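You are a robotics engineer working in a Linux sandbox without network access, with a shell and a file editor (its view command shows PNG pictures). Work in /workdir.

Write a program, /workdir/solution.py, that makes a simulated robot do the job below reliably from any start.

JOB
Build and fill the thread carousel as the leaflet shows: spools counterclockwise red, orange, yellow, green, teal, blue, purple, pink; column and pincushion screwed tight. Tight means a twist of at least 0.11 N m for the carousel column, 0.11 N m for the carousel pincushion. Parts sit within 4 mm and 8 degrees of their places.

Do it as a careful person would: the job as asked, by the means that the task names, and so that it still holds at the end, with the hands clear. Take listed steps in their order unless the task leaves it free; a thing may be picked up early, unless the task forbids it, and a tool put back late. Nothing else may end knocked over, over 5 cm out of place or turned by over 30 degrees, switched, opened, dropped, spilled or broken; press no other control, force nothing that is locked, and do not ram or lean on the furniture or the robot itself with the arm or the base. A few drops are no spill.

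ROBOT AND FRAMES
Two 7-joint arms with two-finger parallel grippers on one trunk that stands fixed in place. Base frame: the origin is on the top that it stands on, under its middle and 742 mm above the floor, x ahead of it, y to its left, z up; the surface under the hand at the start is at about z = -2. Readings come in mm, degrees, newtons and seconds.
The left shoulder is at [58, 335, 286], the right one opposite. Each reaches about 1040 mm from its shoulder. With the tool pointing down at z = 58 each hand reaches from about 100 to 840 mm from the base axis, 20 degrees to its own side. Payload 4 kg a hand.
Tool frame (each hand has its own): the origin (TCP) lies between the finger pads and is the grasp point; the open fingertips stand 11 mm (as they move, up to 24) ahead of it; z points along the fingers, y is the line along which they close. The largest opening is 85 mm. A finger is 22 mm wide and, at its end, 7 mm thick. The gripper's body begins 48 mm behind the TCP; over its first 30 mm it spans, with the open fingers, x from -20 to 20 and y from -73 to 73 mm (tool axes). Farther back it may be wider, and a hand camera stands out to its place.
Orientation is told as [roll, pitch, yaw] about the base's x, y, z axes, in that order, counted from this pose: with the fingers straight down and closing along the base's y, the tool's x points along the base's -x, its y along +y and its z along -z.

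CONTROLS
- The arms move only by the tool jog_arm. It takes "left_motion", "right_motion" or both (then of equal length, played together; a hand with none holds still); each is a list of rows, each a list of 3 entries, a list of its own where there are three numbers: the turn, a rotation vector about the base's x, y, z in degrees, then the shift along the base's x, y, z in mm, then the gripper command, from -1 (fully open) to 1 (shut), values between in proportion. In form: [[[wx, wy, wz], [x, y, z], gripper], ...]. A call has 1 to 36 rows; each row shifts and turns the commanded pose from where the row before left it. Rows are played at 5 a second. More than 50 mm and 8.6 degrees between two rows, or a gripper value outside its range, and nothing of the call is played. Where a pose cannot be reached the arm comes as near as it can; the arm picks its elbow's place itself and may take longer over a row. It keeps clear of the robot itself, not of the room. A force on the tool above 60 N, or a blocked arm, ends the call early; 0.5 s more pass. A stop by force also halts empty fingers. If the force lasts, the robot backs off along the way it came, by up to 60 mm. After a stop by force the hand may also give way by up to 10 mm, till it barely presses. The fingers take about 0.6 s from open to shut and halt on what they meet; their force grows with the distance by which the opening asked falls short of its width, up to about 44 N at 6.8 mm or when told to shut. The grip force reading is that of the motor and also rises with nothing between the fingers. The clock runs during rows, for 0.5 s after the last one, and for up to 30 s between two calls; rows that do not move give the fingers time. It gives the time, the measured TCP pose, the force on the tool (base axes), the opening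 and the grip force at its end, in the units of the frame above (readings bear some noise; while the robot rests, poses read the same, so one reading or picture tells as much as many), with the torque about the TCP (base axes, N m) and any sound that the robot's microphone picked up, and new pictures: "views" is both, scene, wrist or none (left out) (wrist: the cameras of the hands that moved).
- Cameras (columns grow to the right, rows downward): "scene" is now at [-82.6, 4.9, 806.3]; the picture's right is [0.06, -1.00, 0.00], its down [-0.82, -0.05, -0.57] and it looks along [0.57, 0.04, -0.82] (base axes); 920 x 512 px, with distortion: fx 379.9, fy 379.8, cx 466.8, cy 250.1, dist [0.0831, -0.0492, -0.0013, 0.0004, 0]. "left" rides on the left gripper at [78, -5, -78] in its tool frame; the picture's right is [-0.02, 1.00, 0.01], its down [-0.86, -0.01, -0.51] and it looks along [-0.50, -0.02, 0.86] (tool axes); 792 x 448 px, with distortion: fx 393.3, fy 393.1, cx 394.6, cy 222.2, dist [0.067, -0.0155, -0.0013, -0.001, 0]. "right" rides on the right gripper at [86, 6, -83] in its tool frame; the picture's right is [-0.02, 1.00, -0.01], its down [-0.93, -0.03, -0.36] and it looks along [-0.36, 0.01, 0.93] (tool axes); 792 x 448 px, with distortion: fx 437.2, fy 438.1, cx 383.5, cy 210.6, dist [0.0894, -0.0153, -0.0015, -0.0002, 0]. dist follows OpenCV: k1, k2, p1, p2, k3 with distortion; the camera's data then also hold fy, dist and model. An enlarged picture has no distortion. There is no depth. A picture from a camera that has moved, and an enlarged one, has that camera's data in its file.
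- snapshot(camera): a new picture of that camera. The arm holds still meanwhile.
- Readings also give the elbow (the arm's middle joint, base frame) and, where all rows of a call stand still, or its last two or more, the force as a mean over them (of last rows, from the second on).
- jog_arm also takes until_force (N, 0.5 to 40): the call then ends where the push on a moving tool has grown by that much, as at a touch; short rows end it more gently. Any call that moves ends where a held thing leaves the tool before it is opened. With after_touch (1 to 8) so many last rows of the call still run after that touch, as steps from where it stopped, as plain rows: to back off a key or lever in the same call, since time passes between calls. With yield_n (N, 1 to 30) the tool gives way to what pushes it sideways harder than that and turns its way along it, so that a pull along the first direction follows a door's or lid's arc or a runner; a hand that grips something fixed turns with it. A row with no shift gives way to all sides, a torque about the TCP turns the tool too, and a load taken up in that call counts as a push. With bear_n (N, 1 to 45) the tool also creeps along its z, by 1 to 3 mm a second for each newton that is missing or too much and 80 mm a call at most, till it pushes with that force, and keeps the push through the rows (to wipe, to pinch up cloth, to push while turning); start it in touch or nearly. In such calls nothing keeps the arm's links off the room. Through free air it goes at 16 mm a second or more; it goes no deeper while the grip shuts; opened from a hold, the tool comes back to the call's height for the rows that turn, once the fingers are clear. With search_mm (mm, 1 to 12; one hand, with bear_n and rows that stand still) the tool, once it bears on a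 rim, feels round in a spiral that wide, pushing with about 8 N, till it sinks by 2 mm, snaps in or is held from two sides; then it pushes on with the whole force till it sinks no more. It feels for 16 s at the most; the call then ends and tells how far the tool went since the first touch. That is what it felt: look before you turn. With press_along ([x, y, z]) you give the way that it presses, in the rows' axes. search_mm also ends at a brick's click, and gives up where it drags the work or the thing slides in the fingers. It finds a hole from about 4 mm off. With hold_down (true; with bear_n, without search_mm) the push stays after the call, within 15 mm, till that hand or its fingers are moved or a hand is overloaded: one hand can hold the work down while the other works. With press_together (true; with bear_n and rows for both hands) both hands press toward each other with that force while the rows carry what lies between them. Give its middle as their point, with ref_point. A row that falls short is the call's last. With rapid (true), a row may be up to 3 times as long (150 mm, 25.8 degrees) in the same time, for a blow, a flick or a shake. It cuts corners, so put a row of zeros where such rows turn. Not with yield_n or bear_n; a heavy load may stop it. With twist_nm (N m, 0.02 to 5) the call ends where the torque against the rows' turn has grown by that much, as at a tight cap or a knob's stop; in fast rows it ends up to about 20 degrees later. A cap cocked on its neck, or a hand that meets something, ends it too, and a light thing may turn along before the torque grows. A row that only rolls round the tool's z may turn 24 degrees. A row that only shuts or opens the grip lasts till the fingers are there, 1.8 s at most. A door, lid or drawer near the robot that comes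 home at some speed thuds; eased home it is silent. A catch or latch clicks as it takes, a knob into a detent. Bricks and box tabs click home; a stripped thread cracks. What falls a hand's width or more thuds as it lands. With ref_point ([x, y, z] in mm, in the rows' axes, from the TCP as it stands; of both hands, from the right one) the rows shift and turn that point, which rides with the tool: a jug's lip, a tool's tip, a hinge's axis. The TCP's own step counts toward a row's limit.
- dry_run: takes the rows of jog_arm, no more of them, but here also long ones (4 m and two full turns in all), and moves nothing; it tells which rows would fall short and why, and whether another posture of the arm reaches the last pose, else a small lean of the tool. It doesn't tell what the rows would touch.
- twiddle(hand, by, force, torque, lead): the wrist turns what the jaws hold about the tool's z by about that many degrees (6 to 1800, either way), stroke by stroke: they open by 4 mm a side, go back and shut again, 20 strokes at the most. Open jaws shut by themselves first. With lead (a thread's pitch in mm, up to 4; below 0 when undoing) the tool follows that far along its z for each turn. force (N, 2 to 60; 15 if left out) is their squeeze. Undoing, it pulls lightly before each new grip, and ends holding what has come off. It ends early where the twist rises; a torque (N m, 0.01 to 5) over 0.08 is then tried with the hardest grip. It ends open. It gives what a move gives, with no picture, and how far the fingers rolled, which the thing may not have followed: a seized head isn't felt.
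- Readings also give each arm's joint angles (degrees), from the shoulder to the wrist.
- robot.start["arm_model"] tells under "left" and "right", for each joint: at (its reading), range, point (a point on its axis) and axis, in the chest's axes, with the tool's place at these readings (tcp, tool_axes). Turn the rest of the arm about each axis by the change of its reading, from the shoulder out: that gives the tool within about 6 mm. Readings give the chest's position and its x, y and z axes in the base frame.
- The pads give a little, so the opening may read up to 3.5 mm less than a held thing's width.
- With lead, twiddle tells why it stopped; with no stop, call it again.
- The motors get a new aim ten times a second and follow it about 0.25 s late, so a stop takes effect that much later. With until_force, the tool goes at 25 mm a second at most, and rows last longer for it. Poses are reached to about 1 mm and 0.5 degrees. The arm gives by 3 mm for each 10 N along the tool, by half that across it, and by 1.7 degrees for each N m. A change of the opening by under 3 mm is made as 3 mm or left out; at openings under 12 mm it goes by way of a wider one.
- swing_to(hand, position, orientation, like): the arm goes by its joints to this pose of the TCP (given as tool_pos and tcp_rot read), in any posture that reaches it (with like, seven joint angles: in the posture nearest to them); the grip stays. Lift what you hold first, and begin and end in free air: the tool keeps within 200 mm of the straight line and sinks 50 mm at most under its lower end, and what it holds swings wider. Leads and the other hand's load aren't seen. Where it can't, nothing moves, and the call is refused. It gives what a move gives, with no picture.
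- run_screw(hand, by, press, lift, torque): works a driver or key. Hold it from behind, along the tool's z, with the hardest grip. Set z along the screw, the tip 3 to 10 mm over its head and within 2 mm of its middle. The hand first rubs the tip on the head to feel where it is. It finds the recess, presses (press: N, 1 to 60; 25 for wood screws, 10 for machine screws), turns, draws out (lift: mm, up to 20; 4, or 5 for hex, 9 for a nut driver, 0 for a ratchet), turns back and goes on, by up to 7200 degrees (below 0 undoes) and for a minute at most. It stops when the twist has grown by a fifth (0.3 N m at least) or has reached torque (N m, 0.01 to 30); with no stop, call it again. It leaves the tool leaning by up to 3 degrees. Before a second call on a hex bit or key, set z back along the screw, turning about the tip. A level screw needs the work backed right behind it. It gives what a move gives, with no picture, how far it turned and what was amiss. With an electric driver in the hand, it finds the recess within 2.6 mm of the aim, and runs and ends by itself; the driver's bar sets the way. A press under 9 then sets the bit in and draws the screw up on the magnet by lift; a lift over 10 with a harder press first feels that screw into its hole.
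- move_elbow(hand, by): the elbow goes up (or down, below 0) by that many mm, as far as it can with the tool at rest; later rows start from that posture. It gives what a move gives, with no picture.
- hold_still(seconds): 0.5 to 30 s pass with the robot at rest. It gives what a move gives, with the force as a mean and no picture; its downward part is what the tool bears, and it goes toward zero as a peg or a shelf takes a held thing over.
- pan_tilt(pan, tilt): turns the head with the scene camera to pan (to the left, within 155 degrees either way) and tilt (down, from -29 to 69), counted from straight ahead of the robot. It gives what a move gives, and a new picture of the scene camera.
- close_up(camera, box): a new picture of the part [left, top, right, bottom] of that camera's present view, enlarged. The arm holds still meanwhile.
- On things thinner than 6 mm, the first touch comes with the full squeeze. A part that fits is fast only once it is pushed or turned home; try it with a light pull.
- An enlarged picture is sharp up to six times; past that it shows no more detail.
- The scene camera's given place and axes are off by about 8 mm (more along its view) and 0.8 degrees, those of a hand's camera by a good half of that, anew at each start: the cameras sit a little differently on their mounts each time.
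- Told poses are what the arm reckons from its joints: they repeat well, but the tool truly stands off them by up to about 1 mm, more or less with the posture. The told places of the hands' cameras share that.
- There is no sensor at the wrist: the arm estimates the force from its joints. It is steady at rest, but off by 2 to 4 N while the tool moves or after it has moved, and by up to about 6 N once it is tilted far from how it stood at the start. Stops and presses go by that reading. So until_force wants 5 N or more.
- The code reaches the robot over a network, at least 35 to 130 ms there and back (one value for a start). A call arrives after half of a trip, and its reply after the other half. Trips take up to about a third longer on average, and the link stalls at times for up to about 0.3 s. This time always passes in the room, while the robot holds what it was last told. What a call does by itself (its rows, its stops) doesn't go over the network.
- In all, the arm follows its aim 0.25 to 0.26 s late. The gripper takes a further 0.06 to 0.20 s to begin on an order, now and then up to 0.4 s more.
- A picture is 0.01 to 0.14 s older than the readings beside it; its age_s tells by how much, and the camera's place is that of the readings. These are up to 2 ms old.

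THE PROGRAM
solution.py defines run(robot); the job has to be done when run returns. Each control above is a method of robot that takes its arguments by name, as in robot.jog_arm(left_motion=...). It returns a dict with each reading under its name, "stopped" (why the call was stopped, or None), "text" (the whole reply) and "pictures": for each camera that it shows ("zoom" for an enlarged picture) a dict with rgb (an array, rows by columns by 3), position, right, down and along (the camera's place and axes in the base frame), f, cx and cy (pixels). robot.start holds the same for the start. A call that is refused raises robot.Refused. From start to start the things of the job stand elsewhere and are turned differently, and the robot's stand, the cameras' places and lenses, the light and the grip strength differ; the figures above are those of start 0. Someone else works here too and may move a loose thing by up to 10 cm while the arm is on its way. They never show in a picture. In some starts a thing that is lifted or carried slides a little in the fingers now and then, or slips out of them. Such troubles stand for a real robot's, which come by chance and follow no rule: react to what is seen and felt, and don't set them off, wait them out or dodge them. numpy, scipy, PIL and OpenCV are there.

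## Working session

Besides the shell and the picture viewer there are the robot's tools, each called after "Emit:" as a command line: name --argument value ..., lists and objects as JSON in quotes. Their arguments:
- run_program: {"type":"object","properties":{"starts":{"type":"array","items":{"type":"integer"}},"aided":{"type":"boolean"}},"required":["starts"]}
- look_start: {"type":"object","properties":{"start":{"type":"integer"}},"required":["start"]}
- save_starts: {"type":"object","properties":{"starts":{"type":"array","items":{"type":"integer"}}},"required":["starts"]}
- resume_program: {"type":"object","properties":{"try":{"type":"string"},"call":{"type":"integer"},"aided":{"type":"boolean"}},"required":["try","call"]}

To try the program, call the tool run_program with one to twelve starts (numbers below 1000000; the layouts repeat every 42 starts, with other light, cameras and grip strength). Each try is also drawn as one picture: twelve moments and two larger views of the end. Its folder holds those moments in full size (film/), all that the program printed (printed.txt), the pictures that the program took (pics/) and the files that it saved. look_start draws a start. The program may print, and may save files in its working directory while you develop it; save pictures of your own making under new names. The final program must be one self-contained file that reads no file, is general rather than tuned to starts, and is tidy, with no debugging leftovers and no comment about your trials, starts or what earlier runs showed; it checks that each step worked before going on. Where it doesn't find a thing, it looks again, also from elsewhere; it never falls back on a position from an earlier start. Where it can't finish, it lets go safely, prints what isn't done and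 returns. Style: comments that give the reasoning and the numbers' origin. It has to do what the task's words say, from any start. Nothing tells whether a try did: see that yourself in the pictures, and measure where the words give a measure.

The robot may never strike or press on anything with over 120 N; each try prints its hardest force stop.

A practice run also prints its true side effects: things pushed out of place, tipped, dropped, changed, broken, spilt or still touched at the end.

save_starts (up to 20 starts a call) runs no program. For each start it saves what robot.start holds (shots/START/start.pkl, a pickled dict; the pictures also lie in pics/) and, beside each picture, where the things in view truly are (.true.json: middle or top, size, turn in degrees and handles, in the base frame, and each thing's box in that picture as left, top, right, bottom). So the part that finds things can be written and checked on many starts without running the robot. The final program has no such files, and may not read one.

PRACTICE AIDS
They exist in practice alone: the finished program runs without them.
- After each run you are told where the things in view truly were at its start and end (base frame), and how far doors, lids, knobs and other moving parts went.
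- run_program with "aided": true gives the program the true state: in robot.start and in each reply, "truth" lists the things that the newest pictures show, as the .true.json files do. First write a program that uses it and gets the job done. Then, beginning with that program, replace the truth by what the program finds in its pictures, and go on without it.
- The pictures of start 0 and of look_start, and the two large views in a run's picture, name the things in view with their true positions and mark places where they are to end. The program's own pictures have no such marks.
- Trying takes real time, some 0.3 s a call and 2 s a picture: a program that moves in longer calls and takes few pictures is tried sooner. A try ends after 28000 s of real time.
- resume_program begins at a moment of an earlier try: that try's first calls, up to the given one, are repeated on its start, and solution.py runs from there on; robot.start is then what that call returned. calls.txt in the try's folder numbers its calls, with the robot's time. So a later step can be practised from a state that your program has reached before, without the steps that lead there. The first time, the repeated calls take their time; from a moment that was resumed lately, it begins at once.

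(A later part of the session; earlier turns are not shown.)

```bash
cd /workdir && cat src/70_job.py src/80_build.py
```

```text
# ---------------------------------------------------------------- the job

# The leaflet's steps: the part, its colour, the part that it goes on, and where its foot sits on that.
STEPS = ([(RING, None, BASE, UP * 20), (LARGE, None, BASE, UP * 32)]
         + [(SPOOL, colour, LARGE, level(45 * i) * 68 + UP * 8) for i, colour in enumerate(COLOURS)]
         + [(COLUMN, None, BASE, UP * 63), (SMALL, None, COLUMN, UP * 50)]
         + [(BOBBIN, None, SMALL, level(b) * 44 + UP * 8) for b in (0, 120, 240)]
         + [(THIMBLE, None, SMALL, level(b) * 44 + UP * 8) for b in (60, 180, 300)]
         + [(COLLAR, None, COLUMN, UP * 78), (CUSHION, None, COLUMN, UP * 94)])
# How far over its seat a part's foot meets the tip of its pin.
ENTRY = {RING: 55, LARGE: 43, SPOOL: 32, COLUMN: 12, SMALL: 56, BOBBIN: 17, THIMBLE: 16, COLLAR: 28, CUSHION: 12}
SCREWED = (COLUMN, CUSHION)
THREAD = 5.5  # mm of a stud's 12 that hold; the rest is a plain lead-in


class Worker:
    """Moves the arms over the bench, and keeps what is known of it up to date."""

    def __init__(self, robot):
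        self.robot = robot
        self.arms = [Arm(robot, "left"), Arm(robot, "right")]
        self.head = Camera(robot, "scene")
        self.pans = itertools.cycle((0, 25, -25, 0, 50, -50))
        self.bench = None
        self.active = None
        self.ready = False

    def travel(self, arm, target):
        """One arm works at a time; the other waits beside the mat, out of the head's view."""
        if self.active is not arm:
            self.park()
            self.active = arm
        arm.move(*plan_route(arm, target, self.bench))

    def park(self):
        if arm := self.active:
            load = arm.load
            try:
                arm.go_home(*plan_route(arm, arm.home, self.bench))
            except Trouble:
                log("PARK", arm.joints, level=0) #DEV
                if load is not arm.load:
                    raise
                # A swing sinks 50 mm at most, so from over the easel it meets nothing.
                arm.loosen()
                arm.go(arm.aim.shifted(UP * (EASEL_HEIGHT + 130 - arm.aim.p[2])))
                arm.unwind()
            self.active = None

    def arm_for(self, point):
        """The nearer arm, unless only the other one gets over the point with ease."""
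        def merit(arm):
            over = Pose(point + UP * 60, attitude(bearing(point - arm.shoulder) + 180))
            return min(arm.ease(over), 0.5), -norm(point - arm.shoulder)
        return max(self.arms, key=merit)

    def look(self, arm, points, distance, twist=0.0, sideways=0.0, past=()):
        tool = plan_view(arm, self.bench, points.mean(0), distance, twist, sideways, past)
        if not tool:
            raise Trouble(f"the {arm.side} hand cannot look at {points.mean(0).round()}")
        self.travel(arm, tool)
        arm.raise_elbow()
        return arm.shoot(points)

    def set_bench(self, mat, easel, base):
        self.bench = Bench(mat, easel, base)
        for arm in self.arms:
            arm.hurdles = np.vstack([POSTS[0], easel.skin[easel.skin[:, 2] > EASEL_HEIGHT - 50][::6]])

    def find_bench(self):
        """Finds base, mat and easel with the head alone, turning it further each time that this is tried.
        Gives its picture of them."""
        pan = next(self.pans)
        self.head.told = camera_pose(self.robot.pan_tilt(pan=pan, tilt=55)["pictures"]["scene"])
        base = find_large(self.head.shoot(ball(level(pan) * 450, 480) * [1, 1, 0]), BASE, MAT_THICKNESS)
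        if base.score < 0.4:
            raise Trouble("the base is not in view")
        base = Part(BASE, Pose(base.pose.p))
        wide = self.head.shoot(ball(base.pose.p, 520) * [1, 1, 0])
        self.set_bench(*find_furniture(wide, base.pose), base)
        return wide

    def get_ready(self):
        """Finds the work place, and works out how the three cameras truly sit."""
        for arm in self.arms:
            arm.go_home(arm.aim.shifted(UP * max(arm.home.p[2] - arm.aim.p[2], 0)))
            log(arm.side, arm.joints) #DEV
        wide = self.find_bench()
        base = self.bench.built[0]
        discs = [Part(shape, find_large(wide, shape, base.pose.p[2]).pose) for shape in (LARGE, SMALL)]
        closer = [self.head.shoot(ball(part.middle, part.shape.reach + 15)) for part in [base] + discs]
        seen = [(picture, relocate([picture], part, 8, 20)) for picture, part in zip(closer, [base] + discs)]
        sightings, furniture = [], [self.bench.mat, self.bench.easel]
        for arm in self.arms:
            before = base.pose
            self.calibrate_hand(arm, base)
            for part in discs + furniture:
                part.pose = part.pose.shifted(base.pose.p - before.p)
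            for disc, sighting in zip(discs, seen[1:]):
                if self.arm_for(disc.middle) is arm and sighting[1].score > 0.35:
                    fit = relocate([self.look(arm, ball(disc.middle, disc.shape.reach + 25), 280)], disc, 25, 8)
                    log(disc, fit.score, sighting[1].score, fit.pose.p) #DEV
                    if fit.score > 0.35:
                        sightings.append((*sighting, fit.pose))
        # The head's camera is set right by the large parts, where the hands have seen them.
        self.head.error = calibrate([(*seen[0], base.pose)] + sightings, Pose(), 0.01)[0]
        log("head", self.head.error.p) #DEV
        wide.eye = wide.told @ self.head.error
        self.set_bench(*(find_flat(wide, part.shape, [part.pose.spun(yaw) for yaw in range(-2, 3)])
                         for part in furniture), base)
        self.ready = True

    def calibrate_hand(self, arm, base):
        """The base, seen from six sides, gives both its own place and the camera's error."""
        views = [(-90, 250, 0), (-30, 230, -0.45), (0, 320, 0), (0, 230, 0), (30, 230, 0.45), (90, 250, 0)]
        for _ in range(3):
            pictures = [self.look(arm, ball(base.pose.out(UP * 25), 95), distance, twist, sideways)
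                        for twist, distance, sideways in views]
            fits = [relocate([picture], base, 35, 25) for picture in pictures]
            error, place = arm.camera.error, base.pose
            for _ in range(2):
                good = [(picture, fit, place) for picture, fit in zip(pictures, fits) if fit.score > 0.4]
                if len(good) < 5:
                    break
                error, shift, miss = calibrate(good, error, 50.0)
                place = place.shifted(shift)
                fits = [refine([picture], BASE, place, 1.0, 0.3, 0.5) for picture in pictures]
            else:
                log(arm.side, error.p, place.p, miss) #DEV
                if miss < 0.4:
                    arm.camera.error, base.pose = error, place
                    return
            fit = relocate([self.look(arm, ball(base.middle, 200), 380)], base, 120, 10)
            base.pose = Pose(fit.pose.p) if fit.score > 0.4 else base.pose
        raise Trouble(f"the {arm.side} camera's views of the base do not agree")

    @property
    def deck(self):
        """The topmost large part of the carousel. It shows best where the axis and the pins are."""
        return [part for part in self.bench.built if part.shape.radius > 30][-1]

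    def on_deck(self):
        """The deck, all that stands on it, and the round parts on its axis."""
        deck = self.deck
        return [part for part in self.bench.built if part is deck or not part.shape.period and (
            deck.pose.into(part.pose.p)[2] > 0 or norm(deck.pose.into(part.pose.p)[:2]) < 10)]

    def seat(self, index):
        """The pose in which this step's part belongs."""
        _, _, host, offset = STEPS[index]
        return next(part for part in self.bench.built if part.shape is host).pose @ Pose(offset)

    def sight(self, pictures, span=10, maybe_hidden=False):
        """Finds the carousel anew: it may have been shifted, and its turntables spin."""
        bench, deck = self.bench, self.deck
        # The deck is fitted as one body with all that stands on it and with the spindle.
        whole = self.on_deck()
        shape = deck.shape.carrying([(part.shape, deck.pose.into(part.pose.p)) for part in whole if part is not deck])
        priors = dict(others=bench.besides(*whole), tilt=0.7, height=1.0)
        before = Pose(deck.pose.p + UP * (bench.mat.pose.p[2] - bench.built[0].pose.p[2]),
                      turn(UP * bearing(deck.pose.R[:, 0])))
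        fit = locate(pictures, shape, [before], span, 1.0, **priors)
        if shape.period and fit.pin_score < 0.3:
            log(f"   pins {fit.pin_score:.2f}", level=2) #DEV
            yaws = np.arange(-shape.period / 2, shape.period / 2, 1.5)
            spun = locate(pictures, shape, [fit.pose.spun(yaw) for yaw in yaws], 2, 1.0, **priors)
            if spun.pin_score > max(0.2, 1.4 * fit.pin_score):
                fit = spun
                fit.pose = self.count_pins(pictures, spun.pose, whole, priors["others"])
        log(f"   sight {deck} {fit.score:.2f} pins {fit.pin_score:.2f} shift {fit.pose.p - deck.pose.p} spin {wrap(bearing(fit.pose.R[:, 0]) - bearing(deck.pose.R[:, 0])):.1f} tilt {fit.pose.tilt:.1f}", level=2) #DEV
        keep_all("sight", pictures, bench, fit=(deck.shape.name, fit.pose.p, fit.pose.R)) #DEV
        if fit.score < 0.28:
            if maybe_hidden:
                return
            raise Trouble("the carousel is not where it was")
        shift, motion = fit.pose.p - deck.pose.p, fit.pose @ deck.pose.inverse()
        for part in bench.built:
            part.pose = motion @ part.pose if part in whole else part.pose.shifted(shift)

    def count_pins(self, pictures, pose, whole, others):
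        """A turntable that spun may have gone on by whole pins: the least such turn with fewest loads amiss."""
        def amiss(pose):
            fits = [refine(pictures, part.shape, pose @ self.deck.pose.inverse() @ part.pose, 1.0, 1.0, 0.5, others)
                    for part in whole]
            return sum(fit.length > 60 and fit.score < 0.25 for fit in fits)
        yaws = sorted(wrap(np.arange(0, 360, self.deck.shape.period)), key=abs)
        return min(map(pose.spun, yaws), key=amiss)

    def survey(self):
        """Finds all loose parts, in the head's pictures and in those of a hand from the other side."""
        bench = self.bench
        wanted = [step[0] for step in STEPS[len(bench.built) - 1:]]
        discs, rest = [shape for shape in wanted if shape.period], [shape for shape in wanted if not shape.period]
        bench.loose = None
        self.park()
        pictures = [self.head.shoot(cell) for cell in bench.cells()]
        wide = self.head.shoot(np.vstack(bench.cells()))
        for twist, faintest in ((0, 0.4), (70, 0.3), (-70, 0.1)):
            for cell in bench.cells():
                arm = self.arm_for(cell.mean(0))
                if arm.opening < WIDEST - 5:
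                    arm.jaws(WIDEST)
                # At first the picture's long side runs along the mat.
                along = wrap(-2 * bearing((cell.mean(0) - arm.shoulder) @ bench.mat.pose.R)) / 2
                pictures.append(self.look(arm, cell, 310, along + twist))
            # What has fallen may lie on the carousel or under its rim.
            around = ball(self.deck.pose.p * [1, 1, 0.6], 125)
            pictures += [self.look(self.arm_for(around[0]), around, 290, twist / 2 + side, sideways)
                         for side, sideways in ((-90, -0.2), (90, 0.2))]
            self.sight(pictures[-2:], maybe_hidden=True)
            found = list(find_turntables(wide, pictures, discs, bench.mat.pose.p[2]))
            found += find_parts(pictures, rest, bench, bench.built + found, faintest)
            if len(found) == len(wanted):
                break
        else:
            # Perhaps it was a close look that erred.
            bench.missed.clear()
        bench.loose = found
        for part in found:
            bench.orient(part)
        name_colours(pictures, bench)
        log("survey", len(found), "/", len(wanted), len(pictures), "; ".join(f"{p} {p.middle.round()} t{p.pose.tilt:.0f} e{evidence(p.fit):.1f}" for p in found if hasattr(p, 'fit') and (p.pose.tilt > 3 or evidence(p.fit) < .8 or bench.raised(p))), "margin", min([(round(p.margin), p.colour) for p in found if p.colour], default=0)) #DEV
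        keep_all("survey", [wide] + pictures, bench) #DEV


class Builder(Handler):
    """Puts the carousel together. `in_hand` is the part last taken for seating, until it is seen to sit."""

    in_hand = None
    patience = 7

    @property
    def steps_done(self):
        return len(self.bench.built) - 1 if self.bench else 0

    def plan_mount(self, arm, part, seat, held):
        """The tool pose that seats a part held like this, and the opening for letting go, or None."""
        others, shape, width = self.bench.besides(part), part.shape, HOLDS[part.shape][0]
        best, most = None, -np.inf
        for yaw, play in itertools.product(range(0, 360, 10), (5, 3.5)):
            tool = Pose(seat.p, turn(UP * yaw)) @ held.inverse()
            ease = min(arm.ease(tool), arm.ease(tool.shifted(UP * (ENTRY[shape] + 15))))
            if ease > 0:
                boxes = arm.boxes(width + 2 * play)
                free = clearance(tool, boxes, others, min(7.0, self.bench.room(tool, boxes)))
                merit = free + play + 2 * min(ease, 1.5) - arm.strain(tool) / 2
                if free > 1 and merit > most:
                    best, most = (tool, width + 2 * play), merit
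        return best

    def able(self, part, seat):
        """The arms that could bring the part to this seat, the nearer one first."""
        return [arm for arm in sorted(self.arms, key=lambda arm: norm(seat.p - arm.shoulder))
                if self.plan_mount(arm, part, seat, held_straight(part.shape))]

    def straddle(self, part, higher):
        """Brings open fingers round a part on the carousel's axis, that much higher than
        where they held it at first. Gives the arm and its opening."""
        arm = self.arm_for(part.middle)
        own = self.deck.pose.inverse() @ part.pose
        self.sight([self.look(arm, ball(self.deck.middle, self.deck.shape.reach), 240, twist) for twist in (-50, 50)])
        part.pose = self.deck.pose @ own
        plan = self.plan_mount(arm, part, part.pose.shifted(UP * higher), held_straight(part.shape))
        if not plan:
            raise Trouble(f"the {part} is out of reach")
        tool, opening = plan
        arm.jaws(opening)
        self.travel(arm, tool.shifted(UP * 80))
        if arm.feel(tool) > 2.5:
            raise Trouble(f"the fingers met something on the way to the {part}")
        arm.take(part)
        return arm, opening

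    def spin_deck(self):
        """Turns the upper turntable on by its hub, which brings its far pins within reach."""
        deck = self.deck
        arm, opening = self.straddle(deck, 7)
        riders = [(part, deck.pose.inverse() @ part.pose) for part in self.on_deck()]
        arm.jaws(0)
        arm.roll(-38)
        log(f"SPIN {arm.opening} F {arm.force}") #DEV
        for part, own in riders:
            part.pose = deck.pose @ own
        self.let_go(arm, opening)

    def slip_on(self, arm, index):
        """Lowers the held part over its pin. Gives the opening for letting go."""
        part, shape = arm.load, arm.load.shape
        entry = ENTRY[shape]
        for attempt in range(4):
            plan = self.plan_mount(arm, part, self.seat(index), arm.held)
            if not plan:
                raise Trouble(f"the {arm.side} hand cannot seat the {part}")
            tool, opening = plan
            if shape.period:
                self.travel(arm, tool.shifted(UP * (entry + 12)))
            else:
                # Held a little aside, the part leaves the pin in view. One camera sees both, so its errors cancel.
                self.travel(arm, tool.shifted(UP * (entry + 15) - tool.R[:, 0] * (shape.radius + 2)))
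                self.sight([arm.shoot(ball(self.deck.middle, self.deck.shape.radius))])
            self.gauge(arm)
            upright = part.pose.turned(swing(part.pose.axis, UP), part.pose.p)
            tool = Pose(self.seat(index).p, upright.R) @ arm.held.inverse()
            self.travel(arm, tool.shifted(UP * (entry + 9)))
            arm.trim(tool.shifted(UP * (entry + 3)))
            log(f"   over {arm.tool.p - tool.p} F {arm.force}", level=2) #DEV
            # A screwed part stops where its thread begins.
            end = tool.p[2] + THREAD * (shape in SCREWED)
            arm.feel(arm.aim.shifted(UP * (end - arm.tool.p[2])), slow=7.0)
            log(f"   down {arm.tool.p - tool.p} F {arm.force}", level=2) #DEV
            # Feeling round for the hole would drag a turntable along, so a pin gets a second look first.
            if arm.tool.p[2] - end > 3 and (attempt or not STEPS[index][2].period):
                arm.play([arm.aim] * 3, bear_n=8, search_mm=3)
                arm.aim = arm.tool
                arm.feel(arm.aim.shifted(UP * (end - arm.tool.p[2])))
                log(f"SEARCH {part} {arm.tool.p - tool.p}") #DEV
            if arm.tool.p[2] - end < 3:
                return opening
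            log(f"JAM {part} {arm.tool.p[2] - end:.1f}") #DEV
            arm.move(arm.aim.shifted(UP * (tool.p[2] + entry + 10 - arm.tool.p[2])), stride=8.0)
        raise Trouble(f"the {part} does not go on")

    def is_seated(self, arm, part, index, twists=(None, 60, -60), proud=0.0):
        """Whether the part is on its seat, or at most `proud` mm over it. Looks from
        where the hand is (twist None) and if need be from elsewhere."""
        points = np.vstack([ball(self.deck.middle, self.deck.shape.radius),
                            ball(self.seat(index).out(part.shape.middle), part.shape.reach)])
        for twist in twists:
            picture = arm.shoot(points) if twist is None else self.look(arm, points, 230, twist)
            if not part.shape.period:
                self.sight([picture])
            seat = self.seat(index)
            guesses = [Pose(seat.p + UP * z, turn(UP * bearing(part.pose.R[:, 0]))) for z in {0.0, proud}]
            fit = locate([picture], part.shape, guesses, 3, 0.8, others=self.bench.built, tilt=5.0, height=2.0)
            log(f"   seated {fit.score:.2f} off {fit.pose.p - seat.p} tilt {fit.pose.tilt:.1f}", level=2) #DEV
            keep_all("seated", [picture], self.bench, fit=(part.shape.name, fit.pose.p, fit.pose.R)) #DEV
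            if fit.score > 0.3 and norm(fit.pose.p - seat.p) < 3.5 + proud and fit.pose.tilt < 6:
                part.pose = seat.spun(bearing(fit.pose.R[:, 0] @ seat.R))
                return True
        return False

    def fetch(self, index):
        """Gets a part for this step into a hand that can seat it, setting it up or passing it on as need be."""
        shape, colour, host, _ = STEPS[index]
        parts = [part for part in self.bench.loose if (part.shape, part.colour) == (shape, colour)]
        if not parts:
            raise Trouble(f"no {Part(shape, None, colour)} is in view")
        # One that has fallen onto the carousel would be in the way of its fellows.
        parts = list(filter(self.bench.raised, parts)) or parts
        for _ in range(12):
            if not (able := self.able(parts[0], self.seat(index))):
                if not host.period:
                    raise Trouble("the carousel is out of reach")
                self.spin_deck()
                continue
            chosen = self.choose(parts, able)
            if not chosen and self.make_room(parts[0]):
                continue
            if not (chosen := chosen or self.choose(parts, able, tight=True)):
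                raise Trouble(f"the {parts[0]} is hemmed in")
            arm, part, _ = chosen
            if shape.period:
                # A turntable in the hand hides the spindle, so the hand looks at that first.
                points = ball(self.deck.middle, self.deck.shape.reach)
                self.sight([self.look(arm, points, 260, twist) for twist in (-70, 70)],
                           maybe_hidden=gap(part, self.bench.built) < 3)
            if self.pick(*chosen) and arm in able:
                return arm
            self.put_down(arm, able)
        raise Trouble(f"no hand gets the {shape.name} to its seat")

    def screw(self, arm):
        """Turns the part down its thread from where that begins, and tries how tight it is."""
        part, lowest = arm.load, arm.tool.p[2] - THREAD - 1
        for _ in range(4):
            stopped = arm.twiddle(360 * (THREAD / PITCH + 1))
            # The measured twist has to be over the mark by three times its noise. Where the pads creep
            # it reads too low; then the part is tight if it stops a second go at once.
            if any(arm.twist(degrees) > TIGHT + 0.15 for degrees in (4, 12, 22)) or stopped and arm.twiddle(60):
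                return
            # A thread that has not caught leaves the part where it was, and the fingers too low on it.
            if not stopped and arm.tool.p[2] < lowest:
                arm.move(arm.aim.shifted(UP * THREAD))
        raise Trouble(f"the {part} does not come tight")

    def screw_again(self, part, index):
        """Takes hold of a part that was left standing on its stud, and screws it tight."""
        part.pose = self.seat(index)
        arm, opening = self.straddle(part, THREAD)
        self.screw(arm)
        self.let_go(arm, opening)

    def do_step(self, index):
        if STEPS[index][0] is LARGE:
            self.clear_round_base()
        arm = self.fetch(index)
        part = self.in_hand = arm.load
        opening = self.slip_on(arm, index)
        if part.shape in SCREWED:
            checkpoint(self, "screw") #DEV
            self.screw(arm)
        self.let_go(arm, opening)
        if not self.is_seated(arm, part, index):
            raise Trouble(f"the {part} is not on its seat")
        self.tick_off(part)

    def tick_off(self, part):
        self.bench.loose.remove(part)
        self.bench.built.append(part)
        self.in_hand = None

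    def back_off(self):
        """Draws the working hand straight out of wherever it is, and parks it. Gives it if it still holds a part."""
        if arm := self.active:
            if arm.grip < 1:
                arm.load = None
            if arm.tool.p[2] < arm.home.p[2]:
                arm.go(arm.aim.shifted(75 * (UP if arm.load else -arm.aim.axis)), stride=10.0)
            self.park()
        return next((arm for arm in self.arms if arm.load), None)

    def take_stock(self, index):
        """After trouble nothing is taken for granted: frees the hand, and finds the carousel and all parts anew."""
        holder = self.back_off()
        wide = self.head.shoot(ball(self.deck.middle, 220))
        part, near = None if holder else self.in_hand, self.arm_for(self.deck.middle)
        # A turntable that got onto its spindle hides the deck under it.
        seated = part and part.shape.period and self.is_seated(near, part, index, [0])
        if not seated:
            self.sight([wide], 130, maybe_hidden=True)
        if holder:
            self.travel(holder, holder.home)
            self.put_down(holder, self.arms)
        elif part and (seated or self.is_seated(near, part, index, [0, 60], THREAD * (part.shape in SCREWED))):
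            if part.shape in SCREWED:
                self.screw_again(part, index)
            if self.is_seated(self.active, part, index, [0, 60, -60]):
                return self.tick_off(part)
        self.in_hand = None
        self.survey()

    def build(self):
        """Works through the steps. Each gets several tries."""
        failures = 0
        while self.steps_done < len(STEPS):
            try:
                if not self.ready:
                    self.get_ready()
                    self.survey()
                elif failures:
                    self.take_stock(self.steps_done)
                checkpoint(self, self.steps_done) #DEV
                if self.steps_done < len(STEPS):
                    self.do_step(self.steps_done)
                failures = 0
            except Exception as trouble:  # also a refused call, or a fit that breaks down on an odd picture
                log("TROUBLE", trouble, level=1) #DEV
                isinstance(trouble, Trouble) or log("Error", traceback.format_exc()[-600:], level=0) #DEV
                checkpoint(self, "trouble") #DEV
                failures += 1
                if failures > self.patience:
                    return self.give_up(trouble)
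        self.park()

    def empty_hand(self):
        for arm in self.arms:
            if arm.load:
                self.put_down(arm, self.arms)

    def give_up(self, reason):
        """Sets down what is in hand, takes the hands away and tells what is left to do."""
        for action in (self.back_off, self.empty_hand, self.park):
            try:
                action()
            except (Trouble, self.robot.Refused) as trouble:
                print(f"While clearing the hands: {trouble}.")
        left = [str(Part(shape, None, colour)) for shape, colour, _, _ in STEPS[self.steps_done:]]
        print(f"Stopped because {reason}. Not yet on the carousel: {', '.join(left)}.")
```

```bash
cd /workdir && cat dev.py devlib.py tail_full.py ed.py tr.sh; ls runs | tail -30
```

```text
import glob,pickle,time,sys
import numpy as np
np.set_printoptions(precision=2,suppress=True,linewidth=170)
for _f in sorted(glob.glob('/workdir/src/[0-8]*.py')):
    exec(compile(open(_f).read(),_f,'exec'))
def draw(pic,items,up=1,im=None,col=(0,255,0)):
    if im is None: im=cv2.resize(pic.rgb,None,fx=up,fy=up,interpolation=cv2.INTER_CUBIC)
    for sh,pose in items:
        o,px,n,w=trace(pic,sh,pose,6/up)
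        for u in px: cv2.circle(im,tuple(np.round(((u+.5)*up-.5)*16).astype(int).tolist()),12,col,-1,cv2.LINE_AA,4)
    return im
def crop(pic,im,sh,pose,size=380,k=1.15):
    up=im.shape[0]/pic.rgb.shape[0]
    m=pose.out(sh.middle);c=(pic.project(m)+.5)*up;r=sh.reach*pic.scale(m)*up*k;s=size/2/r
    if s<.8: im=cv2.GaussianBlur(im,(0,0),.35/s)
    return cv2.warpAffine(im,np.array([[s,0,size/2-c[0]*s],[0,s,size/2-c[1]*s]]),(size,size),flags=cv2.INTER_CUBIC)
def label(im,t):
    im=np.ascontiguousarray(im)
    for k,l in enumerate(t.split('\n')):
        cv2.putText(im,l,(3,13+14*k),0,.42,(0,0,0),3);cv2.putText(im,l,(3,13+14*k),0,.42,(255,255,255),1)
    return im
def sheet(ims,cols,out='/workdir/pics/m.png'):
    h=max(i.shape[0] for i in ims);w=max(i.shape[1] for i in ims)
    M=np.zeros((h*((len(ims)+cols-1)//cols),w*cols,3),np.uint8)
    for k,i in enumerate(ims): M[k//cols*h:k//cols*h+i.shape[0],k%cols*w:k%cols*w+i.shape[1]]=i
    cv2.imwrite(out,M[...,::-1])
def pic_of(l):
    p=Picture(dict(rgb=cv2.imdecode(l['png'],1),f=l['f'],cx=l['centre'][0],cy=l['centre'][1],position=l['told'][0],right=l['told'][1][:,0],down=l['told'][1][:,1],along=l['told'][1][:,2]))
    p.eye=Pose(*l['eye']);p.covered=cv2.imdecode(l['cov'],0);p.tag=l['tag'];p.l=l;return p
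def load(f):
    D=pickle.load(open(f,'rb'));D['pics']=[pic_of(l) for l in D['log']];return D
def loadsv(s):
    D=load(f'/workdir/data/sv{s}.pkl')
    try:
        for p,e in zip(D['pics'],pickle.load(open(f'/workdir/data/eyes{s}.pkl','rb'))):p.eye=Pose(*e)
    except FileNotFoundError: pass
    return D
def views(pics,sh,pose,size=250,k=1.5):
    return [crop(p,draw(p,[(sh,pose)],4),sh,pose,size,k) for p in pics if p.shows(p.project(pose.out(sh.middle)[None])).all()]
SHAPES={s.name:s for s in(BASE,RING,LARGE,SPOOL,COLUMN,SMALL,BOBBIN,THIMBLE,COLLAR,CUSHION,MAT,EASEL)}
def recs(run):
    f=open(glob.glob(f'/workdir/runs/{run}/pics.pkl')[0],'rb');out=[]
    while 1:
        try: out.append(pickle.load(f))
        except Exception: return out
def bench_of(r):
    P=[Part(SHAPES[n],Pose(p,R),c) for n,p,R,c in r['state']];b=Bench(P[0],P[1],P[2]);b.built=P[2:2+r['nbuilt']];b.loose=P[2+r['nbuilt']:];return b
def show(run,ns,cols=2,scale=1.0,over=True):
    ims=[]
    for r in recs(run):
        if r['n'] in ns:
            for l in r['pics']:
                p=pic_of(l)
                items=[(SHAPES[r['fit'][0]],Pose(*r['fit'][1:]))] if 'fit' in r else [(q.shape,q.pose) for q in bench_of(r).parts]
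                im=draw(p,items if over else [],1)
                ims.append(label(cv2.resize(im,None,fx=scale,fy=scale,interpolation=cv2.INTER_AREA),f"{r['n']} {r['tag']}"))
    sheet(ims,cols)

import pickle,time,traceback,os
np.set_printoptions(precision=1,suppress=True,linewidth=170)
_LOGF=open('log.txt','w');_PICF=open('pics.pkl','wb')
class Proxy:
    def __init__(s,r): s.r=r;s.truth=None;s.n=0;s.t=0;s.start=r.start;s.Refused=r.Refused
    def __getattr__(s,k):
        f=getattr(s.r,k)
        def g(**a):
            s.n+=1;out=f(**a);s.t=out.get('time',s.t)
            odd=[l[:150] for l in out['text'].split('\n') if not l.startswith(('left_','right_','chest','head','time','left joints','right joints','fingers r','strokes'))]
            if odd and k not in('close_up','pan_tilt'): log('   !',k,*odd,level=2)
            if 'truth' in out:
                s.truth=out['truth']
            return out
        return g
PX=None
def log(*a,level=1):
    print(f'[{PX.n} {PX.t:.0f}s]',*a,file=_LOGF,flush=True)
    if level<=SHOW: print(f'[{PX.n}]',*a)
SHOW=0
def keep_all(tag,pics,bench,**k):
    st=[(p.shape.name,p.pose.p,p.pose.R,p.colour) for p in [bench.mat,bench.easel]+bench.parts]
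    pickle.dump(dict(tag=tag,n=PX.n,truth=PX.truth,nbuilt=len(bench.built),state=st,pics=[dict(tag=tag,png=cv2.imencode('.png',p.rgb)[1],cov=cv2.imencode('.png',p.covered)[1],f=p.f,centre=p.centre,told=(p.told.p,p.told.R),eye=(p.eye.p,p.eye.R)) for p in pics],**k),_PICF);_PICF.flush()
SHAPES={s.name:s for s in(BASE,RING,LARGE,SPOOL,COLUMN,SMALL,BOBBIN,THIMBLE,COLLAR,CUSHION,MAT,EASEL)}
class _P(pickle.Pickler):
    def persistent_id(s,o):
        if isinstance(o,Proxy): return 'robot'
        if isinstance(o,(Shape,Wire)): return o.name
        if isinstance(o,type) and globals().get(o.__name__) is o and o.__name__!='Rotation': return '#'+o.__name__
class _U(pickle.Unpickler):
    def persistent_load(s,k): return PX if k=='robot' else globals()[k[1:]] if k[0]=='#' else SHAPES[k]
def checkpoint(job,name):
    log('checkpoint',name,level=2)
    with open(f'state_{PX.n}.pkl','wb') as f:_P(f).dump(job)
def restore(path):
    PX.n=int(path.split('_')[-1][:-4]);return _U(open(path,'rb')).load()
def run(robot):
    global PX
    cv2.setNumThreads(1)
    PX=Proxy(robot)
    job=Builder(PX)
    try:
        job.build();log('END',job.steps_done,'of',len(STEPS),level=0)
    except BaseException: log(traceback.format_exc(),level=1);log(traceback.format_exc().split('\n')[-2],level=0)
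def rep(f,*pairs):
    import glob
    p=glob.glob(f'/workdir/src/{f}*.py')[0];s=open(p).read()
    for a,b in zip(pairs[::2],pairs[1::2]):
        assert s.count(a)==1,(f,s.count(a),a)
        s=s.replace(a,b)
    open(p,'w').write(s)
def between(f,a,b,new):
    import glob
    p=glob.glob(f'/workdir/src/{f}*.py')[0];s=open(p).read()
    i=s.index(a);j=s.index(b,i+1) if b else len(s)
    open(p,'w').write(s[:i]+new+s[j:])
#!/bin/bash
for d in runs/$1_start*; do echo "== $d $(grep -E '   twist' $d/log.txt | awk '{printf "%s ",$4}') | $(grep -E '   twiddle [0-9]' $d/log.txt | awk '{printf "%d%s ",$4,($5=="None"?"":"!")}')"; grep -E "TROUBLE|JAM|SEARCH|LAG|PARK|Error|crack" $d/log.txt | cut -c1-${2:-130}; done
031_start29
032_start112
032_start28
032_start70
033_start28
034_start154
034_start196
034_start28
034_start59
034_start60
034_start70
035_start196
036_start30
036_start31
036_start32
036_start33
036_start34
036_start35
036_start36
036_start37
036_start38
036_start39
037_start31
037_start33
037_start34
037_start36
037_start37
037_start39
037_start73
037_start76
```

```bash
cd /workdir && ./tr.sh 037 170; cat src/60_plan.py
```

```text
== runs/037_start31 0.25 0.25 0.28 0.66  | 920 682! 930 501! 
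[491 1062s] TROUBLE the left hand has no free way to [155. 140.  44.]
[550 1212s] TROUBLE the thimble is not where it was
== runs/037_start33 0.10 0.20 0.20 0.36  | 910 616! 2! 900 501! 
[124 278s] TROUBLE the large turntable slipped
[453 1056s] TROUBLE no bobbin is in view
[587 1276s] TROUBLE the collar slipped
== runs/037_start34 0.33 0.63  | 930 682! 930 502! 
== runs/037_start36 0.45 0.57  | 910 682! 910 502! 
[130 364s] TROUBLE the collar slipped
[218 626s] TROUBLE the large turntable is not where it was
[553 1464s] TROUBLE no small turntable is in view
== runs/037_start37  | 
[136 297s] TROUBLE the red spool is not where it was
[200 480s] TROUBLE no red spool is in view
[231 586s] TROUBLE the red spool is not where it was
[294 768s] TROUBLE no red spool is in view
[325 872s] TROUBLE the red spool is not where it was
[389 1056s] TROUBLE no red spool is in view
[420 1158s] TROUBLE the red spool is not where it was
[484 1341s] TROUBLE no red spool is in view
== runs/037_start39 0.25 0.17 0.11 0.54  | 910 644! 17! 910 502! 
[204 441s] TROUBLE the green spool slipped
[454 1080s] TROUBLE the bobbin slipped
== runs/037_start73 0.18 0.17 0.22 0.53  | 920 682! 1! 930 501! 
[484 1052s] TROUBLE the left hand has no free way to [156. 140.  43.]
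[516 1118s] TROUBLE the thimble is hemmed in
[546 1196s] TROUBLE the thimble is hemmed in
== runs/037_start76 0.23 0.14 0.23 0.80  | 930 681! 2! 920 512! 
[517 1192s] TROUBLE the thimble is not where it was


# ---------------------------------------------------------------- planning

# Where the pads take each part: its width there, the height of the spot on its axis that lies
# between them, and how far the fingertips go past that spot. The column's tip stays 3 mm off the palm.
HOLDS = {RING: (34, 6, 3.5), LARGE: (36, 20, 8), SPOOL: (31, 24, 8), COLUMN: (26, 43, 6), SMALL: (36, 19, 7),
         BOBBIN: (21, 6, 3.5), THIMBLE: (19, 11, 6), COLLAR: (22, 8, 5), CUSHION: (46, 11, 8)}
MOST_LEAN = 53.0                   # degrees; beyond this the hand comes down to the mat
SHOVE, SHOVE_OPENING = 42.0, 50.0  # mm: brings a part out from under the rim, and lets the fingers pass it


def width_of(shape, held):
    """The width between the pads of a part that has this pose in the tool frame."""
    return shape.height if abs(held.axis[1]) > 0.9 else HOLDS[shape][0]


def held_straight(shape):
    """The pose in the tool frame of a part that is held along its axis."""
    width, spot, depth = HOLDS[shape]
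    return Pose(UP * (spot - depth + tip_reach(width)), DOWN)


def rests(arm, shape, held):
    """The poses, on a floor at the origin, in which a part held like this can be let go so that it ends
    on its foot. If the hand needs the room, it may be tilted up to 25 degrees short of toppling."""
    back = -held.inverse().axis
    most = np.clip(np.degrees(np.arctan2(2 * shape.radius, shape.height)) - 25, 0, angle(back, UP))
    hand = corners(arm.boxes(width_of(shape, held)))
    poses = [resting(shape, turn(unit(swing(back, UP)) * tilt)) for tilt in (0, most / 2, most)]
    return [pose for pose in poses if angle(pose.R @ back, UP) < MOST_LEAN
            and (pose @ held.inverse()).out(hand)[:, 2].min() > 1.0]


def resting(shape, R):
    return Pose(UP * (0.3 - shape.lowest(R)) - (R @ shape.middle) * [1, 1, 0], R)


def grips(arm, part, tight):
    """Tool poses that would hold the part, each with a cost. A grip along its axis costs under 10,
    a slanted one from which it can be stood up under 30; with the rest it can only be laid elsewhere."""
    shape = part.shape
    _, spot, depth = HOLDS[shape]
    tilt = part.pose.tilt if part.pose.tilt > 3 else 0.0
    R = turn(UP * bearing(part.pose.axis)) @ turn([0, tilt, 0])
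    frames = [Pose(part.pose.out(UP * spot) - R[:, 2] * spot, R @ turn(UP * roll)) for roll in range(0, 360, 10)]
    slants = [0] + [sign * s for s in (10, 20, 30, 38, 45, 52, 60, 75, 90, 105, 120, 135) for sign in (1, -1)]
    holds = [(slant, Pose(UP * spot, turn([0, slant, 0]) @ DOWN)) for slant in slants]
    if shape.height < WIDEST - 20:  # a part that has rolled up against something is still free at its ends
        holds += [(150, Pose(shape.middle, turn([side, 0, 0]))) for side in (90, -90)]
    offsets = itertools.product((0, 3, -3, 6, -6) if tilt or tight else [0], (0, 1.5, 3, 5))
    for (aside, shallow), (slant, hold) in itertools.product(offsets, holds):
        grip = hold @ Pose([aside, 0, depth - shallow - tip_reach(width_of(shape, hold.inverse()))])
        tools = [tool for tool in (frame @ grip for frame in frames) if -tool.R[2, 2] > np.cos(np.radians(MOST_LEAN))
                 and abs(tool.R[2, 1]) < (0.1 if slant and not tight else 0.6)]
        if tools and shallow < depth:
            upright = abs(slant) < 150 and rests(arm, shape, grip.inverse())
            cost = (0 if not slant else 10 + (abs(slant) + upright[0].tilt) / 10 if upright
                    else 30 + abs(abs(slant) - 90) / 10)
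            yield from ((cost + abs(aside) / 3 + shallow / 2 + 2 * abs(tool.R[2, 1]), tool) for tool in tools)


def plan_grasp(arm, part, bench, others, tight=False):
    """The cheapest grip that the arm reaches with room to come in: cost, tool pose and opening, or None."""
    # Roomy first: (extra cost, gap beside each pad, distance from other parts).
    # In a `tight` place the fingers may just brush by: their boxes are up to 2 mm too thick.
    margins = [(0, 7, 6.0), (1, 5, 3.0), (3, 3, 1.0)] + [(25, 2, 0.0), (50, 1.7, -2.0)] * tight
    options = []
    for cost, tool in grips(arm, part, tight):
        ease = min(arm.ease(tool), arm.ease(tool.shifted(-50 * tool.axis)))
        if ease > 0.2:
            cost += 1.5 * max(1.5 - ease, 0) + abs(arm.posture(tool)[3]) / 200
            cost += 2.5 * sum(norm(tool.p - old.p) < 10 and abs(tool.R[:, 1] @ old.R[:, 1]) > 0.85
                              and angle(tool.axis, old.axis) < 12 for old in bench.balked)
            options += [(cost + extra, tool, play, spare) for extra, play, spare in margins]
    for cost, tool, play, spare in sorted(options, key=lambda option: option[0]):
        width = width_of(part.shape, tool.inverse() @ part.pose)
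        boxes = arm.boxes(width + 2 * play)
        if bench.room(tool, finger_boxes(width)) > 0.8 and all(
                bench.room(pose, boxes) > 0.8 and clearance(pose, boxes, others, abs(spare) + 1) > spare
                and clearance(pose, boxes, [part], 2.0) > 1.5
                for pose in (tool.shifted(-back * tool.axis) for back in (0, 12, 28, 50))):
            return cost, tool, width + 2 * play
    return None


def free_spots(part, bench):
    """Places on the mat for this part: the roomiest and nearest ones, then a sample of the rest."""
    half = MAT_HALF - min(part.shape.reach + 15, 60)
    spots = bench.mat.pose.out([(x, y, 0) for x in np.linspace(-half[0], half[0], 9)
                                for y in np.linspace(-half[1], half[1], 25)])
    free = np.min([norm((spots - other.middle)[:, :2]) - other.shape.radius for other in bench.besides(part)], 0)
    free = np.minimum(free, norm((spots - bench.built[0].pose.p)[:, :2]) - LARGE.radius - 35) - part.shape.radius
    order = np.argsort(0.06 * norm(spots - part.middle) - np.minimum(free, 55))
    spots = spots[order][free[order] > 15]
    return np.vstack([spots[:45], spots[45::4]])


def plan_rest(arm, bench, next_arms):
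    """Where to put the held part down so that one of `next_arms` can take it better: standing if the grip
    allows that, else lying the right way for it, else just as it hangs. Gives the tool pose and opening."""
    part, shape = arm.load, arm.load.shape
    others, opening = bench.besides(part), width_of(shape, arm.held) + 16
    boxes = arm.boxes(opening)
    righting = swing(-arm.held.inverse().axis, UP)
    lying, hanging = resting(shape, turn(unit(righting) * 90)), resting(shape, turn(righting))
    hanging = hanging.shifted(UP * max(tip_reach(0) + 1 - (hanging @ arm.held.inverse()).p[2], 0))
    for rest in rests(arm, shape, arm.held) + [lying, hanging]:
        turned = [Pose(R=turn(UP * yaw)) @ rest @ arm.held.inverse() for yaw in range(0, 360, 20)]
        for spot in free_spots(part, bench):
            for tool in sorted((tool.shifted(spot) for tool in turned), key=arm.strain):
                if all(arm.ease(at) > 0.5 and bench.room(at, boxes) > 0.5 and clearance(at, boxes, others, 9.0) > 8
                       for at in (tool, tool.shifted(UP * 40), tool.shifted(-50 * tool.axis))):
                    grasps = (plan_grasp(hand, Part(shape, tool @ arm.held), bench, others) for hand in next_arms)
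                    if rest is hanging or any(grasp and grasp[0] < (30 if rest is lying else 10) for grasp in grasps):
                        return tool, opening
                    if rest is not lying:
                        break
    raise Trouble(f"there is no room on the mat for the {part}")


def plan_shove(arm, bench, way):
    """The tool pose in which both fingertips touch the large turntable's rim, to slide the carousel
    in this direction, or None. One tip would glance off a rim that spins, and a higher push would tip it."""
    large = next(part for part in bench.built if part.shape is LARGE)
    there = Part(LARGE, large.pose.shifted(way * SHOVE))
    if bench.off_mat(there.middle) > -BASE.radius or bench.headroom(there.skin) < 15:
        return None
    touch = large.pose.p + UP * 4 - way * np.sqrt(LARGE.radius ** 2 - (SHOVE_OPENING / 2) ** 2)
    boxes, tools = arm.boxes(SHOVE_OPENING), []
    for lean, side in itertools.product((0.25, 0.5, 0.8), (1, -1)):
        R = attitude(bearing(-side * way), unit(UP - lean * way))
        tool = Pose(touch - R @ [11 * side, 0, tip_reach(SHOVE_OPENING)], R)
        if clearance(tool.shifted(-5 * way), boxes, bench.built) > 3 and all(
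                arm.ease(at) > 0.3 and clearance(at, boxes, bench.loose, bench.room(at, boxes)) > 1
                for at in (tool.shifted(way * s) for s in np.linspace(-10, SHOVE, 5))):
            tools.append(tool)
    return max(tools, key=arm.ease, default=None)


def margin(arm, tool, bench):
    """The least distance of the hand and its load from all else, up to 15 mm."""
    boxes, others = arm.boxes(arm.opening), bench.besides(arm.load)
    least = clearance(tool, boxes, others, min(15.0, bench.room(tool, boxes)))
    if arm.load and least > -3:
        carried = Part(arm.load.shape, tool @ arm.held)
        least = min(bench.headroom(carried.skin), gap(carried, others, least))
    return least


def plan_lift(arm, bench):
    """Where to lift a part just taken: straight up, unless it has to be drawn out from under something."""
    def worst(end):
        way = arm.way(arm.aim, end, 10.0) + [end.shifted(UP * z) for z in (15, 30, 50)]
        return min(-1.0, *(margin(arm, tool, bench) for tool in way))
    return max((arm.aim.shifted(UP * 18 - arm.aim.axis * [out, out, 0]) for out in (0, 25, 50, 80)), key=worst)


def plan_route(arm, target, bench):
    """Corner poses from where the hand is to the target, over everything and no higher than need be:
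    what slips out of the fingers should not fall far."""
    start = arm.aim
    ends = [(end, margin(arm, end, bench)) for end in (start, target)]
    ease = min(0.0, arm.ease(start), arm.ease(target)) - 0.3

    def free(tool, bend, spare):
        # Near an end the way may be as narrow as it is there.
        wanted = min([spare] + [least - 1.5 + 0.15 * norm((tool.p - end.p)[:2]) for end, least in ends])
        return arm.stretch(tool) > ease and arm.posture(tool)[2] > bend and margin(arm, tool, bench) >= wanted

    lowest = min(start.p[2], target.p[2])
    # A wrist that comes nearly straight may flip over, so ways that keep it bent come first, and narrow ones last.
    bent = min(22.0, arm.posture(start)[2] - 3, arm.posture(target)[2] - 3)
    for limits, height in itertools.product([(bent, 14), (0, 14), (0, 3)], np.arange(lowest, lowest + 400, 15.0)):
        route = [arm.drawn_in(end.shifted(UP * (height - end.p[2]))) for end in (start, target) if height > end.p[2]]
        route.append(target)
        if all(free(tool, *limits) for a, b in zip([start] + route, route) for tool in arm.way(a, b, 14.0)):
            return route
    arm.barred.append(target)
    raise Trouble(f"the {arm.side} hand has no free way to {target.p.round()}")


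def plan_view(arm, bench, point, distance, twist, sideways, past):
    """A free, reachable tool pose that shows the point `past` these parts,
    as near to the one asked for as can be, or None."""
    out = unit((point - arm.shoulder) * [1, 1, 0])
    changes = itertools.product((0, 30, 70, 130), (0, 0.25, -0.25, 0.5, -0.5), (0, 35, -35, 80, -80), {0, sideways})
    boxes = arm.boxes(arm.opening)
    for further, inward, more, less in sorted(changes, key=lambda change: np.abs(change) @ [1 / 60, 2, 1 / 50, 12]):
        back = unit(UP - inward * out + (sideways - less) * np.cross(UP, out))
        tool = arm.view(point, distance + further, twist + more, back)
        if (arm.ease(tool) > 0.6 and clearance(tool, boxes, bench.parts, bench.room(tool, boxes)) > 15
                and not any(part.hides(point[None], tool.out(arm.eye.p)).any() for part in past)):
            return tool
    return None
```

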